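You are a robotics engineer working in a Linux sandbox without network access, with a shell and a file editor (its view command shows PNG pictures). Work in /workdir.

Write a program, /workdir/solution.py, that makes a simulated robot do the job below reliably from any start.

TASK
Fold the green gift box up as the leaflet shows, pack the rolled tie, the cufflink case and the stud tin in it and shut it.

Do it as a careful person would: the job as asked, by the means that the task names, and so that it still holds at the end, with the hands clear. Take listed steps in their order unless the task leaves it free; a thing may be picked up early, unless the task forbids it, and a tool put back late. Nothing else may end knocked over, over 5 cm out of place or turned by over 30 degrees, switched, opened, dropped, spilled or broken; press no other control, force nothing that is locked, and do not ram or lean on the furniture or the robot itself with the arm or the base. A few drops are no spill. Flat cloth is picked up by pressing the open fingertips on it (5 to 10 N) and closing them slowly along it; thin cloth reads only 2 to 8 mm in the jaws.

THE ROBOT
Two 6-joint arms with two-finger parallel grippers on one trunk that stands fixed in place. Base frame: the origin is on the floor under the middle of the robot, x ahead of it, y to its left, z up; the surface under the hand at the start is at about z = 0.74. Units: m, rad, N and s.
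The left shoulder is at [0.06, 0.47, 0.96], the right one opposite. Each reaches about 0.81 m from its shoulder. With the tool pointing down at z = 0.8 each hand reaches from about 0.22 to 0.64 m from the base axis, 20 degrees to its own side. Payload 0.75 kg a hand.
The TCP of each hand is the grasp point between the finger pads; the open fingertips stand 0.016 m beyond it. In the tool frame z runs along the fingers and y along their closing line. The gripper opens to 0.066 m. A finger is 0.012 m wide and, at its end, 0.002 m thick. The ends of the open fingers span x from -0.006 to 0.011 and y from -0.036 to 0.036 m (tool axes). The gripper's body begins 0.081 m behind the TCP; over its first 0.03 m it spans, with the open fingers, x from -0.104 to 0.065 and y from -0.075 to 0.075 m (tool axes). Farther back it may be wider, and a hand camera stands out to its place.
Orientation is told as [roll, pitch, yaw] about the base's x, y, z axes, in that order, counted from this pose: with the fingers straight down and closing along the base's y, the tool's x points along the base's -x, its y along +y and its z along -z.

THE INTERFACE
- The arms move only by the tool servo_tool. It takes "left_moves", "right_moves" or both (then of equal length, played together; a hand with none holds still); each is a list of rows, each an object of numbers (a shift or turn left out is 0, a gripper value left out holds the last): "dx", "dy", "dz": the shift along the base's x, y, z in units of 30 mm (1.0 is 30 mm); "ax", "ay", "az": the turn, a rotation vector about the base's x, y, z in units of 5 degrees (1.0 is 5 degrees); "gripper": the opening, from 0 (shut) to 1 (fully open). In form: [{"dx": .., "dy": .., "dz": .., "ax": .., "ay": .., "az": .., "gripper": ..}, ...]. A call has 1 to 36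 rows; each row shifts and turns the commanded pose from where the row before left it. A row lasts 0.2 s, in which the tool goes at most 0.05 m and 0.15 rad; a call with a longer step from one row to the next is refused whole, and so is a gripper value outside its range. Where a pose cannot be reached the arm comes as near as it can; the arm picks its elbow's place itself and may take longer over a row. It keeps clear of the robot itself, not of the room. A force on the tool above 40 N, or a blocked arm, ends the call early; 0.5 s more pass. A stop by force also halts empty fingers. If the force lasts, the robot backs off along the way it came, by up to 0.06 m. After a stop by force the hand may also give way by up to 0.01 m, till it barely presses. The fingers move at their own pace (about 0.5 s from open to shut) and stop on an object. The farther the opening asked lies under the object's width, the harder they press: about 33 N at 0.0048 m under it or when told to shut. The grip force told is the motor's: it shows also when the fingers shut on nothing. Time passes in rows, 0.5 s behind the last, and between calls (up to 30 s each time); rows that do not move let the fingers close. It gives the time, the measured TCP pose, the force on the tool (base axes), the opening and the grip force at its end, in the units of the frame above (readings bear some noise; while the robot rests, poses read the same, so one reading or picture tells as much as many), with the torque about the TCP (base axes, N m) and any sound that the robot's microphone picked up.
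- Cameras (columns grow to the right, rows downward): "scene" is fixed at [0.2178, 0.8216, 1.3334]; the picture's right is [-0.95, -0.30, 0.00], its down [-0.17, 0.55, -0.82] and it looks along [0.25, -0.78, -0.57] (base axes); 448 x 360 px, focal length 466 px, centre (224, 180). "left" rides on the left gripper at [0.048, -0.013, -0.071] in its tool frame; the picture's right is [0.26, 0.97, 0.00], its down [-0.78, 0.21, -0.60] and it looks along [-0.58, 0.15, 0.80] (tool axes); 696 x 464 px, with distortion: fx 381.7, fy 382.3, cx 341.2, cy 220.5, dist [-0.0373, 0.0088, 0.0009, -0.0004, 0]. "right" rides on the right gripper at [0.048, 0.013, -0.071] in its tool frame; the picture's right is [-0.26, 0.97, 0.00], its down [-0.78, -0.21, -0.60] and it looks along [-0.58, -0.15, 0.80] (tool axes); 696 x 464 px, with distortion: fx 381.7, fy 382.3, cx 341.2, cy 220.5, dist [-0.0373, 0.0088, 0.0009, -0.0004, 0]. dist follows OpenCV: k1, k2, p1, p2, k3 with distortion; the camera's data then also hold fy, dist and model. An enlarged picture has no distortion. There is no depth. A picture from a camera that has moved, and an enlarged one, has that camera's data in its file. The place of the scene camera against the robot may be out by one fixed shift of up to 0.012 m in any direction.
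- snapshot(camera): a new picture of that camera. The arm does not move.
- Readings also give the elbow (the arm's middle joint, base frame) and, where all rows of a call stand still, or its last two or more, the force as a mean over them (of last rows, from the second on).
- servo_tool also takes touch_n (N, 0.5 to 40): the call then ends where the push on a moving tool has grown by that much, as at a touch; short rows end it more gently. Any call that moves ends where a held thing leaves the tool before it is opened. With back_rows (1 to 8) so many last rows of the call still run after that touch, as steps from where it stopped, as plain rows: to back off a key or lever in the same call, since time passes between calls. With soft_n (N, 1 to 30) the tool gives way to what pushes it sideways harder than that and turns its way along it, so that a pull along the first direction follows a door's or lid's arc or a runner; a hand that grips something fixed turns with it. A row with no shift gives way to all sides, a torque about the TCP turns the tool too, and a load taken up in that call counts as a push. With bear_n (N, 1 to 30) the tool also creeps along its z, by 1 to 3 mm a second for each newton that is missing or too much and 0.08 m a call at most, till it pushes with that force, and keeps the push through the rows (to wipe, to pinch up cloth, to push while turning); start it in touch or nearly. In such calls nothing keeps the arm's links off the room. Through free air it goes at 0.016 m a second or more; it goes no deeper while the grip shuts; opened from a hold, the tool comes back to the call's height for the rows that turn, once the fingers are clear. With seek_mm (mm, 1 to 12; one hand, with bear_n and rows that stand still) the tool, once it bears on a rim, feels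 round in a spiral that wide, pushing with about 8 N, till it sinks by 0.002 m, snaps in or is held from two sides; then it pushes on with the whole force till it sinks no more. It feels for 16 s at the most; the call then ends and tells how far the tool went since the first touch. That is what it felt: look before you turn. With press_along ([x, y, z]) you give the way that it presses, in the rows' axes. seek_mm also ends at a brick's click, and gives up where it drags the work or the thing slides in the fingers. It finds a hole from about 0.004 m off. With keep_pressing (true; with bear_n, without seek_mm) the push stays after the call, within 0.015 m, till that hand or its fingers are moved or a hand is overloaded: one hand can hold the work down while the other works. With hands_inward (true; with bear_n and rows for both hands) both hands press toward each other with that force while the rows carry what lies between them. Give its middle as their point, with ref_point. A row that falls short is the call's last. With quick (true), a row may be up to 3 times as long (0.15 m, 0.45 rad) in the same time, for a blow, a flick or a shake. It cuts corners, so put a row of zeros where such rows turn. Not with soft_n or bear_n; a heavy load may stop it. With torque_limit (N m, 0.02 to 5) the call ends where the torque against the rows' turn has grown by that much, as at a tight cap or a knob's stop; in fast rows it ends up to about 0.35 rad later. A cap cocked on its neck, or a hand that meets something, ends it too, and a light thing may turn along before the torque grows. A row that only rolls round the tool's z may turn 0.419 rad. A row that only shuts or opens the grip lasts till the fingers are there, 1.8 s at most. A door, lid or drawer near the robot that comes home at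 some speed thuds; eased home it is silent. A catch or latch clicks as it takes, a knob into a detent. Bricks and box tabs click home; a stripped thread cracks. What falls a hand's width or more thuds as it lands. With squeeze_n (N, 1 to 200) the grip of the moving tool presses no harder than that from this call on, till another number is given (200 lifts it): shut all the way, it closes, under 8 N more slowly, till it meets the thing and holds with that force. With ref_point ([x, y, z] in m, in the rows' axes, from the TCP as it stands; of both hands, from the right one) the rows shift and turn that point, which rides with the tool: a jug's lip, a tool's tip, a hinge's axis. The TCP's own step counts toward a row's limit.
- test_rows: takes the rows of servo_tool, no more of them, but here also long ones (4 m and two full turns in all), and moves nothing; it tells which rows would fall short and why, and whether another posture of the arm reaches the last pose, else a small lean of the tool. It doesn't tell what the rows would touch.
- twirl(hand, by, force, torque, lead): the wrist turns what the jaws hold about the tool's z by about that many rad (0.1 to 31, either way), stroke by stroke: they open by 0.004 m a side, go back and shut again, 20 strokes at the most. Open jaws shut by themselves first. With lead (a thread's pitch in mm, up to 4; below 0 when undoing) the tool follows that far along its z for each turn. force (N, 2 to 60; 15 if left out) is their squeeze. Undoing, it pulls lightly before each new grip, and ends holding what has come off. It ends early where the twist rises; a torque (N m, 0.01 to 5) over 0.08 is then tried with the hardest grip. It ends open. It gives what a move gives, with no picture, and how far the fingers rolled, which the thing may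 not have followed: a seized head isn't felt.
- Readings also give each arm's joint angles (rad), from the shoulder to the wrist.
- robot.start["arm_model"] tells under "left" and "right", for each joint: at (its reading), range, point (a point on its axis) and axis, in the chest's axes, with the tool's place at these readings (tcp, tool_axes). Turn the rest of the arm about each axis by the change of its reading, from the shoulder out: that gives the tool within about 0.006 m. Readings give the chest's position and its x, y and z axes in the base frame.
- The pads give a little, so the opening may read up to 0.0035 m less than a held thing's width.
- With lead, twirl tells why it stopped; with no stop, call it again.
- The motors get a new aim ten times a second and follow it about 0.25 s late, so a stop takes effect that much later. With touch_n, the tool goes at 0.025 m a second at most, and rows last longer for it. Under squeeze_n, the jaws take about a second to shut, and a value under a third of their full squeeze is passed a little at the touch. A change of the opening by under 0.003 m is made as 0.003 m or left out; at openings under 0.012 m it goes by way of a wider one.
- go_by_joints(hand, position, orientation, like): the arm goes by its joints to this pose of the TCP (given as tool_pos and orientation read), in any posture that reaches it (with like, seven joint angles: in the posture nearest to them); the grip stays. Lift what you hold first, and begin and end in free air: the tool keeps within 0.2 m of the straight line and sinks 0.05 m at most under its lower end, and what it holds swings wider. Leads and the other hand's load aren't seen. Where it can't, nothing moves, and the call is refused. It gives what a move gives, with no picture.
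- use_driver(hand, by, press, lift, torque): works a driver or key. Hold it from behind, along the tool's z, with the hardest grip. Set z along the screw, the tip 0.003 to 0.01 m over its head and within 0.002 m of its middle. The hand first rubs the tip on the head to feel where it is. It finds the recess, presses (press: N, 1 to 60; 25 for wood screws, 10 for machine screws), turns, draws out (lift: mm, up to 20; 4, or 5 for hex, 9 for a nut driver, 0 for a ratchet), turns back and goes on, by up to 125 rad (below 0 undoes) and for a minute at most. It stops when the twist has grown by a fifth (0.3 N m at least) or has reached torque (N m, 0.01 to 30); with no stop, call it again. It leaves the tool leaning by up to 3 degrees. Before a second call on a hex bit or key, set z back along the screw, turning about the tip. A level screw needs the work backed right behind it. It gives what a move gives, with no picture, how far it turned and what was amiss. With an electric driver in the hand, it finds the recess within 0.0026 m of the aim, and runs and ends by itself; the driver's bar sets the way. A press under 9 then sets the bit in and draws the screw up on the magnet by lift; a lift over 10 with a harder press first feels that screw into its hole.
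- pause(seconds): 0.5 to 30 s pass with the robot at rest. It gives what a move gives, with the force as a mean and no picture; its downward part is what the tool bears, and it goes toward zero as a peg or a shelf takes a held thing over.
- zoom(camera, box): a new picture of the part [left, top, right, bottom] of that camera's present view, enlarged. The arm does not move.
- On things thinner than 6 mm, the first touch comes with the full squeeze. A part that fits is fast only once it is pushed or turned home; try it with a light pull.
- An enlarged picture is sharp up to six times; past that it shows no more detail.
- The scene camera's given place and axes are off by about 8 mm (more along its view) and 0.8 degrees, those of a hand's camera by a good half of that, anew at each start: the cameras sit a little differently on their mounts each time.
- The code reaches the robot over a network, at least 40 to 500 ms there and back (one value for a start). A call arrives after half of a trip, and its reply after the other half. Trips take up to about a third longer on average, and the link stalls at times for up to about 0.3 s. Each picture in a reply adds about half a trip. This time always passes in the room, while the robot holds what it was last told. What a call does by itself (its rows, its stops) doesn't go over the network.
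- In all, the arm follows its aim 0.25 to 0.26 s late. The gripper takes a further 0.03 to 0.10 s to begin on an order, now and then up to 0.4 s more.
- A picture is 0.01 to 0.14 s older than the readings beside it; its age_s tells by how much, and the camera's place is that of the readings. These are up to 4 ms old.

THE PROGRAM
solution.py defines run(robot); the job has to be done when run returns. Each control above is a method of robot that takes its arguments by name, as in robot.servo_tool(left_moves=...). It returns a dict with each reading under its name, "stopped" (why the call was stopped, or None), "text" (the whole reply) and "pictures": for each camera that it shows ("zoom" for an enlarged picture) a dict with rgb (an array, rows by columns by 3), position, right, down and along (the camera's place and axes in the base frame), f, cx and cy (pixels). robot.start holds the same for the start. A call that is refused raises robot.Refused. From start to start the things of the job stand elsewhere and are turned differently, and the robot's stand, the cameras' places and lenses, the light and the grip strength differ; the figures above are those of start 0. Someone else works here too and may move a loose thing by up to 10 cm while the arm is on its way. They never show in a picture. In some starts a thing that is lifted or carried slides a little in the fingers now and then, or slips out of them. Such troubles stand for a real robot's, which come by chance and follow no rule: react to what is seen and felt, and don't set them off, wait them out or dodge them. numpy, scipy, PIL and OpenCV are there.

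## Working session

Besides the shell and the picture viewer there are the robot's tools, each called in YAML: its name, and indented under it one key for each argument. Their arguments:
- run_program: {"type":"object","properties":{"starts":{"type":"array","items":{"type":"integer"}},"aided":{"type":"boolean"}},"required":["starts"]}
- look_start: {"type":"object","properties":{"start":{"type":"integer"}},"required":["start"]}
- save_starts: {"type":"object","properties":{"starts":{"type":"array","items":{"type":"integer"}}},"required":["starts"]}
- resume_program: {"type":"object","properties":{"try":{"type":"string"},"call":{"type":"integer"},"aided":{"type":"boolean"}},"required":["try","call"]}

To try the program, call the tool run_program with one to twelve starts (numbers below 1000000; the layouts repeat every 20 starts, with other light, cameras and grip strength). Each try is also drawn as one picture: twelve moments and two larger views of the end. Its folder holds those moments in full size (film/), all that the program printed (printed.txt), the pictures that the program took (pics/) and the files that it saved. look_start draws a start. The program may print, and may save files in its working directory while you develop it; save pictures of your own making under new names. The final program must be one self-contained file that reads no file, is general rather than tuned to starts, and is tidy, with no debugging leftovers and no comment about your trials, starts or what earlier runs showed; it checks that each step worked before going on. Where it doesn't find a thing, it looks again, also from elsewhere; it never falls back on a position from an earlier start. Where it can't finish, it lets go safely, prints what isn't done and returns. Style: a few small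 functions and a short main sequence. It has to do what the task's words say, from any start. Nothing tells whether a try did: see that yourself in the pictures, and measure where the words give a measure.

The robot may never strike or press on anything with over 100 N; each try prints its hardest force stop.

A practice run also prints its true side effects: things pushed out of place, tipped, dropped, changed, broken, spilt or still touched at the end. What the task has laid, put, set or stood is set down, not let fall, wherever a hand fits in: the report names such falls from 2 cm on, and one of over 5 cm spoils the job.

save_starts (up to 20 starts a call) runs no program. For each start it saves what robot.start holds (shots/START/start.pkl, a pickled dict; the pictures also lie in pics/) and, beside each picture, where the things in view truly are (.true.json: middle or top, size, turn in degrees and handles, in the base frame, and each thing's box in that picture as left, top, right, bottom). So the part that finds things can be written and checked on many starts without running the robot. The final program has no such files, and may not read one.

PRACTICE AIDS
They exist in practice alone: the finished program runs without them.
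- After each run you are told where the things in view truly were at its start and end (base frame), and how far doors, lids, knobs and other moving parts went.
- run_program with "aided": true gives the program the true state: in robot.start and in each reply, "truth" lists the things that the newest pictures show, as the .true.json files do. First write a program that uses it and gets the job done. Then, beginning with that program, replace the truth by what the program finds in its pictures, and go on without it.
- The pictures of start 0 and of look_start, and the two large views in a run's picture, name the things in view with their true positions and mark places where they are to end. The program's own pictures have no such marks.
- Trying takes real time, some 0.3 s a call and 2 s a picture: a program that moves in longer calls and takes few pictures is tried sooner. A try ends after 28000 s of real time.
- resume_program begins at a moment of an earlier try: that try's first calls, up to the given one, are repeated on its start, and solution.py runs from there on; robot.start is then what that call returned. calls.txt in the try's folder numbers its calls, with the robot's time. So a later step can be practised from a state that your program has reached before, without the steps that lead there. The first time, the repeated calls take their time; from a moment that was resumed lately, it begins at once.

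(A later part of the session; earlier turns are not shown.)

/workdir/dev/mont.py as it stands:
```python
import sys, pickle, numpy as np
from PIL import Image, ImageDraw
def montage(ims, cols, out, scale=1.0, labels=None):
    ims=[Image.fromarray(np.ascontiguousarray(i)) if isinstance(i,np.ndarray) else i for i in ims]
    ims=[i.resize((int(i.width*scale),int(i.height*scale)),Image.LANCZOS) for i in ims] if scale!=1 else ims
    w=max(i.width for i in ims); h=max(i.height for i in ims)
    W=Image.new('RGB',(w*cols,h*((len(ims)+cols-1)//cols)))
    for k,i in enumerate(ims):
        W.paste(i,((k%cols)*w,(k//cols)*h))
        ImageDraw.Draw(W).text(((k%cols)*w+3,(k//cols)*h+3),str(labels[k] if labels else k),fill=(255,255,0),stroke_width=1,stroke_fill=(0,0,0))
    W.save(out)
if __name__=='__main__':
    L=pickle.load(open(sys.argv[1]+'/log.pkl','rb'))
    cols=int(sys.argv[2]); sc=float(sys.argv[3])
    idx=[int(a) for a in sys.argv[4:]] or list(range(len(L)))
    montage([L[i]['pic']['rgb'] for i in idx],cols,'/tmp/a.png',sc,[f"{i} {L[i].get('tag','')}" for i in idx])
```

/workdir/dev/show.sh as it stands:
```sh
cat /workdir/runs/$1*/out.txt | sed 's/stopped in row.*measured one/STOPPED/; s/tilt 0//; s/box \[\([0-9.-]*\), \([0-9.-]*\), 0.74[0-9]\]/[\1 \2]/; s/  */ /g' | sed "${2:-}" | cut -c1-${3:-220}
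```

resume_program:
  try: "052_start18"
  call: 402
  aided: true

```text
start 18: the program ran to its end; ended at 1010 s after 26 calls; force stops 0; side effects: none; picture: runs/053_start18/film.png
truly, at the start (base frame, m): green gift box middle [0.387, 0.006, 0.741], turned -13.0 degrees; rolled tie middle [0.572, -0.323, 0.757], turned 171.0 degrees; green gift box inside top [0.387, 0.007, 0.743], turned -13.0 degrees; cufflink case middle [0.317, -0.36, 0.753], turned 135.0 degrees; stud tin middle [0.565, -0.128, 0.751], turned -126.0 degrees; green gift box left side middle [0.274, 0.033, 0.741], turned to 0.0 degrees (shut 90.0, open 0.0); green gift box left front ear middle [0.25, -0.072, 0.741], turned to -0.0 degrees (shut 90.0, open 0.0); green gift box left back ear middle [0.299, 0.135, 0.741], turned to 0.0 degrees (shut 90.0, open 0.0); green gift box inner wall middle [0.35, -0.15, 0.741], turned to 0.0 degrees (shut 90.0, open 0.0); green gift box front wall middle [0.362, -0.097, 0.741], turned to -0.0 degrees (shut 90.0, open 0.0); green gift box back wall middle [0.411, 0.109, 0.741], turned to -0.0 degrees (shut 90.0, open 0.0); green gift box wall top middle [0.356, -0.124, 0.741], turned to -0.0 degrees (shut 90.0, open 0.0); green gift box right side middle [0.499, -0.021, 0.741], turned to 0.0 degrees (shut 90.0, open 0.0); green gift box left lid wing middle [0.333, 0.234, 0.741], turned to 0.0 degrees (shut 90.0, open 0.0); green gift box right front ear middle [0.474, -0.125, 0.741], turned to -0.0 degrees (shut 90.0, open 0.0); green gift box lid middle [0.434, 0.207, 0.741], turned to 0.0 degrees (shut 90.0, open 0.0)
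truly, at the end (base frame, m): green gift box middle [0.357, 0.003, 0.742], turned 1.0 degrees; rolled tie middle [0.572, -0.323, 0.757], turned 171.0 degrees; green gift box inside top [0.357, 0.005, 0.743], turned 1.0 degrees; cufflink case middle [0.317, -0.36, 0.753], turned 135.0 degrees; stud tin middle [0.565, -0.128, 0.751], turned -126.0 degrees; green gift box lid flap middle [0.353, 0.305, 0.742], turned to -0.0 degrees (shut 90.0, open 0.0); green gift box left lid wing middle [0.249, 0.211, 0.742], turned to 0.2 degrees (shut 90.0, open 0.0); green gift box lid middle [0.354, 0.209, 0.742], turned to 0.0 degrees (shut 90.0, open 0.0); green gift box wall top middle [0.358, -0.075, 0.79], turned to 78.4 degrees (shut 90.0, open 0.0); green gift box left back ear middle [0.289, 0.091, 0.766], turned to 67.6 degrees (shut 90.0, open 0.0); green gift box right lid wing middle [0.459, 0.214, 0.742], turned to 0.2 degrees (shut 90.0, open 0.0); green gift box back wall middle [0.355, 0.109, 0.742], turned to -0.0 degrees (shut 90.0, open 0.0); green gift box front wall middle [0.358, -0.079, 0.766], turned to 89.5 degrees (shut 90.0, open 0.0); green gift box inner wall middle [0.358, -0.072, 0.767], turned to 100.6 degrees (shut 90.0, open 0.0); green gift box right back ear middle [0.422, 0.089, 0.766], turned to 75.9 degrees (shut 90.0, open 0.0); green gift box right front ear middle [0.421, -0.074, 0.766], turned to 89.6 degrees (shut 90.0, open 0.0)
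truly, parts that move: green gift box left side turns from 90 (shut) to 0 (open) degrees: 0 at the start, 0 to 89.2 on the way, 88.7 at the end; green gift box left front ear turns from 90 (shut) to 0 (open) degrees: -0 at the start, -0 to -0 on the way, -0 at the end; green gift box left back ear turns from 90 (shut) to 0 (open) degrees: 0 at the start, 0 to 67.6 on the way, 67.6 at the end; green gift box inner wall turns from 90 (shut) to 0 (open) degrees: 0 at the start, 0 to 108.5 on the way, 100.6 at the end; green gift box front wall turns from 90 (shut) to 0 (open) degrees: -0 at the start, -0 to 90.5 on the way, 89.5 at the end; green gift box back wall turns from 90 (shut) to 0 (open) degrees: -0 at the start, -0 to -0 on the way, -0 at the end; green gift box wall top turns from 90 (shut) to 0 (open) degrees: -0 at the start, -0 to 78.4 on the way, 78.4 at the end; green gift box right side turns from 90 (shut) to 0 (open) degrees: 0 at the start, 0 to 89.4 on the way, 88.7 at the end
```

```bash
cd /workdir; sh dev/show.sh 053 's/LBe=[0-9.]* RBe=[0-9.]*//' 280 ; python3 dev/mont.py runs/053_start18 2 1; tail -1 runs/053_start18/calls.txt
```

```text
squeeze 18 [] [ -2.1 -85.2 10. ] [ -2.1 -76.7 10. ] w 8.5 g 17 F [-0.2 -0.9 6.8] | [0.356 0.002] 1.0 LS=88.5 RS=88.5 RFe=89.6  FW=89.9 WT=72.1 IW=108.1 
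squeeze 30 [] [ -2. -85.2 10. ] [ -2. -76.7 10. ] w 8.5 g 17 F [-1.6 -0.5 6.6] | [0.356 0.002] 1.0 LS=88.4 RS=88.4 RFe=89.6  FW=89.9 WT=72.1 IW=108.0 
squeeze 12 [] [ -2.1 -85.3 10. ] [ -2. -76.6 10. ] w 8.7 g 12 F [ 0.5 -1.1 5.3] | [0.356 0.002] 1.0 LS=88.4 RS=88.4 RFe=89.6  FW=89.9 WT=72.3 IW=107.8 
squeeze 8 [] [ -2.1 -85.4 9.9] [ -2. -76.5 9.9] w 8.9 g 8 F [-0.4 -1. 6.1] | [0.356 0.002] 1.0 LS=88.5 RS=88.5 RFe=89.6  FW=89.9 WT=72.9 IW=107.3 
squeeze 5 [] [ -2.1 -85.4 9.9] [ -2. -76.4 9.9] w 9.0 g 6 F [-0.4 -0.8 5.3] | [0.356 0.002] 1.0 LS=88.5 RS=88.5 RFe=89.6  FW=89.8 WT=73.6 IW=106.6 
squeeze 3 [] [ -2.1 -85.5 9.7] [ -2. -76.3 9.7] w 9.2 g 5 F [-0.5 0.5 5.7] | [0.356 0.002] 1.0 LS=88.5 RS=88.5 RFe=89.6  FW=89.8 WT=74.8 IW=105.5 
down [] [ -0.8 -86.3 3. ] [ -0.8 -77.1 2.9] w 9.2 g 3 F [-11.7 -12.1 15.4] | [0.356 0.001] 1.0 LS=88.7 RS=88.7 RFe=89.6  FW=89.7 WT=78.4 IW=101.9 
open [ 1.7 -97.2 3.7] [ 1.5 -68.6 3.2] w 28.6 g 0 F [ -8.5 -11.8 17.6] | [0.358 0.007] 1.0 LS=88.7 RS=88.7 RFe=89.6  FW=89.5 WT=78.3 IW=100.7 
== end t=1009.9 [0.357 0.003] 1.0 RFe=89.6  FW=89.5 WT=78.4 IW=100.6 | r-card -1 finger/top;
428 1009.9 s servo_tool
```

View /tmp/a.png

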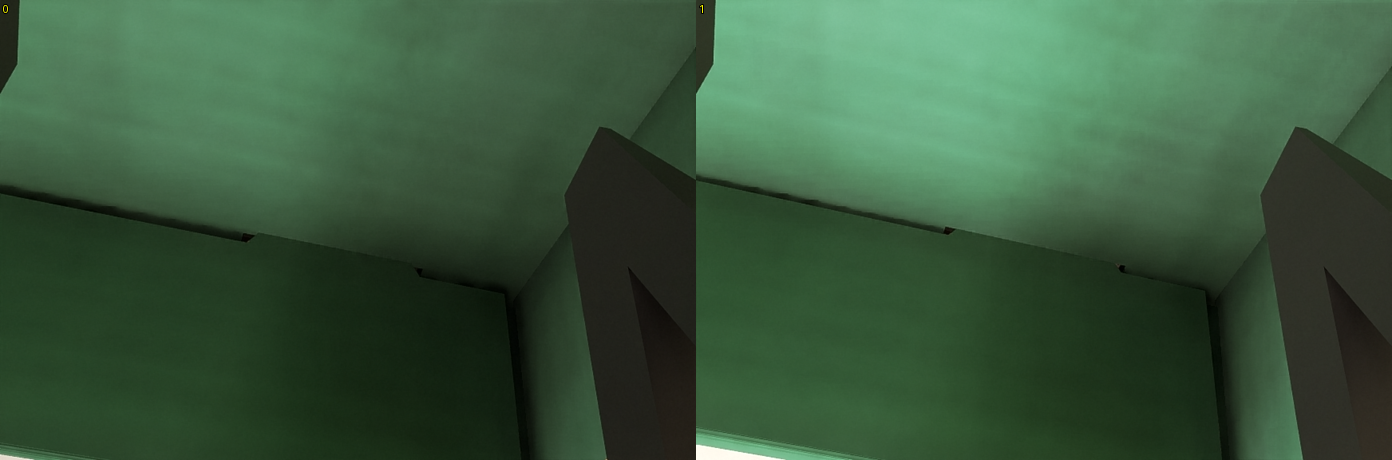

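```bash
cd /workdir; wc -l dev/*.py; cat dev/motion.py
```

```text
   34 dev/bundle.py
  159 dev/card.py
   34 dev/clear.py
   18 dev/e1.py
   23 dev/e2.py
   28 dev/e3.py
   18 dev/e4.py
   27 dev/e5.py
   19 dev/e6.py
  111 dev/fold.py
   71 dev/fold3.py
   40 dev/fold4.py
   44 dev/fold5.py
   26 dev/geo1.py
   58 dev/job.py
   33 dev/kerr.py
   20 dev/kin.py
   28 dev/lay.py
   49 dev/lib0.py
   16 dev/mont.py
  142 dev/motion.py
   40 dev/pnp.py
   22 dev/rect.py
   43 dev/rect2.py
   16 dev/stiff.py
   22 dev/top.py
   26 dev/trail.py
   20 dev/trail2.py
   22 dev/trail3.py
   22 dev/trail4.py
   14 dev/trail5.py
  114 dev/xp.py
 1359 total
import numpy as np
from scipy.spatial.transform import Rotation as Rot

LIVE = [0, 1, 3, 4, 5, 6]
TRAIL = np.radians([0.2, 1.0, 0.5, 0.3, 0.28, 0.28])
STIFFNESS = np.array([158.0, 200.0, 320.0, 63.0, 110.0, 30.0])
DOWN = np.diag([-1.0, 1.0, -1.0])
UP = np.array([0.0, 0.0, 1.0])
TABLE = 740.0
OPEN = 66.0
TIP = 16.0


class Trouble(Exception):
    pass


def turn(vector):
    x, y, z = vector
    angle = (x * x + y * y + z * z) ** 0.5 + 1e-12
    K = np.array([[0, -z, y], [z, 0, -x], [-y, x, 0]]) / angle
    return np.eye(3) + np.sin(angle) * K + (1 - np.cos(angle)) * K @ K


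def turn_of(R):
    return Rot.from_matrix(R).as_rotvec()


class Arm:
    def __init__(self, side, start):
        model, chest = start['arm_model'][side], np.array(start['chest position'])
        self.side = side
        self.home, self.range = np.array(model['at'])[LIVE], np.array(model['range'])[LIVE]
        self.points = (np.array(model['point'])[LIVE] + chest) * 1000
        self.axes = np.array(model['axis'])[LIVE] / np.linalg.norm(np.array(model['axis'])[LIVE], axis=1)[:, None]
        self.tool = Rot.from_matrix(np.array(model['tool_axes']).T).as_matrix(), (np.array(model['tcp']) + chest) * 1000
        self.offset = np.zeros(6)
        self.read(start)
        self.grip = OPEN
        self.let_be()

    def let_be(self):
        self.goal, self.aim, self.sense, self.load = self.q, self.q, np.zeros(6), np.zeros(6)

    def chain(self, q):
        R, t, points, axes = np.eye(3), np.zeros(3), [], []
        for point, axis, angle in zip(self.points, self.axes, q - self.home):
            points.append(R @ point + t)
            axes.append(R @ axis)
            Q = turn(axis * angle)
            R, t = R @ Q, t + R @ (point - Q @ point)
        return R @ self.tool[0], R @ self.tool[1] + t, np.array(points), np.array(axes)

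    def inverse(self, R, p, q):
        for _ in range(40):
            Rq, pq, points, axes = self.chain(q)
            miss = np.r_[(p - pq) / 200, turn_of(R @ Rq.T)]
            if np.abs(miss).max() < 1e-4:
                break
            J = np.c_[np.cross(axes, pq - points) / 200, axes].T
            step = np.linalg.solve(J.T @ J + 1e-4 * np.eye(6), J.T @ miss)
            q = np.clip(q + step / max(1, np.abs(step).max() / 0.4), *self.range.T)
        return q, np.abs(miss).max() < 1e-3

    def read(self, reply):
        R = Rot.from_euler('xyz', reply[self.side + '_orientation']).as_matrix() @ DOWN
        self.q = self.inverse(R, 1000 * np.array(reply[self.side + '_tool_pos']), np.array(reply[self.side + '_joint angles'])[LIVE])[0]
        self.width = 1000 * reply[self.side + '_gripper_width']
        self.force = np.array(reply[self.side + '_wrist_force'])

    def pose(self, q=None):
        return self.chain((self.q if q is None else q) + self.offset)[:2]

    def solve(self, R, p, seed=None):
        q, reached = self.inverse(R, p, (self.q if seed is None else seed) + self.offset)
        return q - self.offset if reached else None


class Rig:
    def __init__(self, robot):
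        self.robot = robot
        self.left, self.right = self.arms = [Arm(side, robot.start) for side in ('left', 'right')]
        self.reply = robot.start

    def play(self, arm, joints, grips, loads=None, **options):
        """Runs through joint waypoints, leading each joint by what its load and its friction take."""
        rows, before, last = [], arm.q, arm.chain(arm.aim)[:2]
        turned = arm.goal + arm.load
        for arm.goal, arm.grip, arm.load in zip(joints, grips, np.zeros_like(joints) if loads is None else loads):
            q = arm.goal + arm.load
            moved = np.abs(q - turned) > 0.002
            arm.sense, turned = np.where(moved, np.sign(q - turned), arm.sense), np.where(moved, q, turned)
            arm.aim = q + TRAIL * arm.sense
            R, p = arm.chain(arm.aim)[:2]
            step = np.r_[(p - last[1]) / 30, np.degrees(turn_of(R @ last[0].T)) / 5]
            parts = int(max(np.linalg.norm(step[:3]) / 1.6, np.linalg.norm(step[3:]) / 1.65)) + 1
            rows += [dict(zip(('dx', 'dy', 'dz', 'ax', 'ay', 'az', 'gripper'), map(float, (*step / parts, np.clip(arm.grip / OPEN, 0, 1)))))] * parts
            last = R, p
        for i in range(0, len(rows), 36):
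            self.reply = self.robot.servo_tool(**{arm.side + '_moves': rows[i:i + 36]}, **options)
            for each in self.arms:
                each.read(self.reply)
            if self.reply['stopped']:
                for each in self.arms:
                    each.let_be()
                return False
        if not arm.load.any():
            arm.aim = np.where((arm.q - before) * arm.sense > 0.006, arm.q + TRAIL * arm.sense, arm.aim)
            arm.goal = arm.aim - TRAIL * arm.sense
        return True

    def follow(self, arm, path, pace=8.0, push=None, at=(0, 0, TIP), **options):
        """Moves the tool along straight lines through (R, p, opening) waypoints, pace mm a row,
        bearing with the force push (N) on the point at of the tool."""
        joints, grips, loads = [arm.goal], [arm.grip], [arm.load]
        for R, p, grip in path:
            (R0, p0), grip0, load0 = arm.pose(joints[-1]), grips[-1], loads[-1]
            end = arm.solve(R, p, joints[-1])
            if end is None:
                raise Trouble('a pose is out of reach')
            _, _, points, axes = arm.chain(end + arm.offset)
            load = np.zeros(6) if push is None else np.cross(axes, p + R @ at - points) @ push / 1000 / STIFFNESS
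            spin = turn_of(R @ R0.T)
            n = int(max(max(np.linalg.norm(p - p0), 100 * np.linalg.norm(spin), abs(grip - grip0) / 2) / pace, np.abs(load - load0).max() / 0.01)) + 1
            for k in np.arange(1, n + 1) / n:
                joints.append(arm.inverse(turn(spin * k) @ R0, p0 + (p - p0) * k, joints[-1] + arm.offset)[0] - arm.offset)
                grips.append(grip0 + (grip - grip0) * k)
                loads.append(load0 + (load - load0) * k)
        return self.play(arm, joints[1:], grips[1:], loads[1:], **options)

    def clasp(self, arm, grip, rows=4, **options):
        return self.play(arm, [arm.goal] * rows, [grip] * rows, [arm.load] * rows, **options)

    def ease(self, arm):
        """Leaves a push to the joints' friction, so that the motors bear only the push itself."""
        arm.sense = np.zeros(6)
        return self.clasp(arm, arm.grip, rows=1)

    def swing(self, arm, q, grip=None):
        """Moves by the joints through free air."""
        n = int(np.abs(q - arm.goal).max() / 0.07) + 1
        return self.play(arm, np.linspace(arm.goal, q, n + 1)[1:], [arm.grip if grip is None else grip] * n)
```

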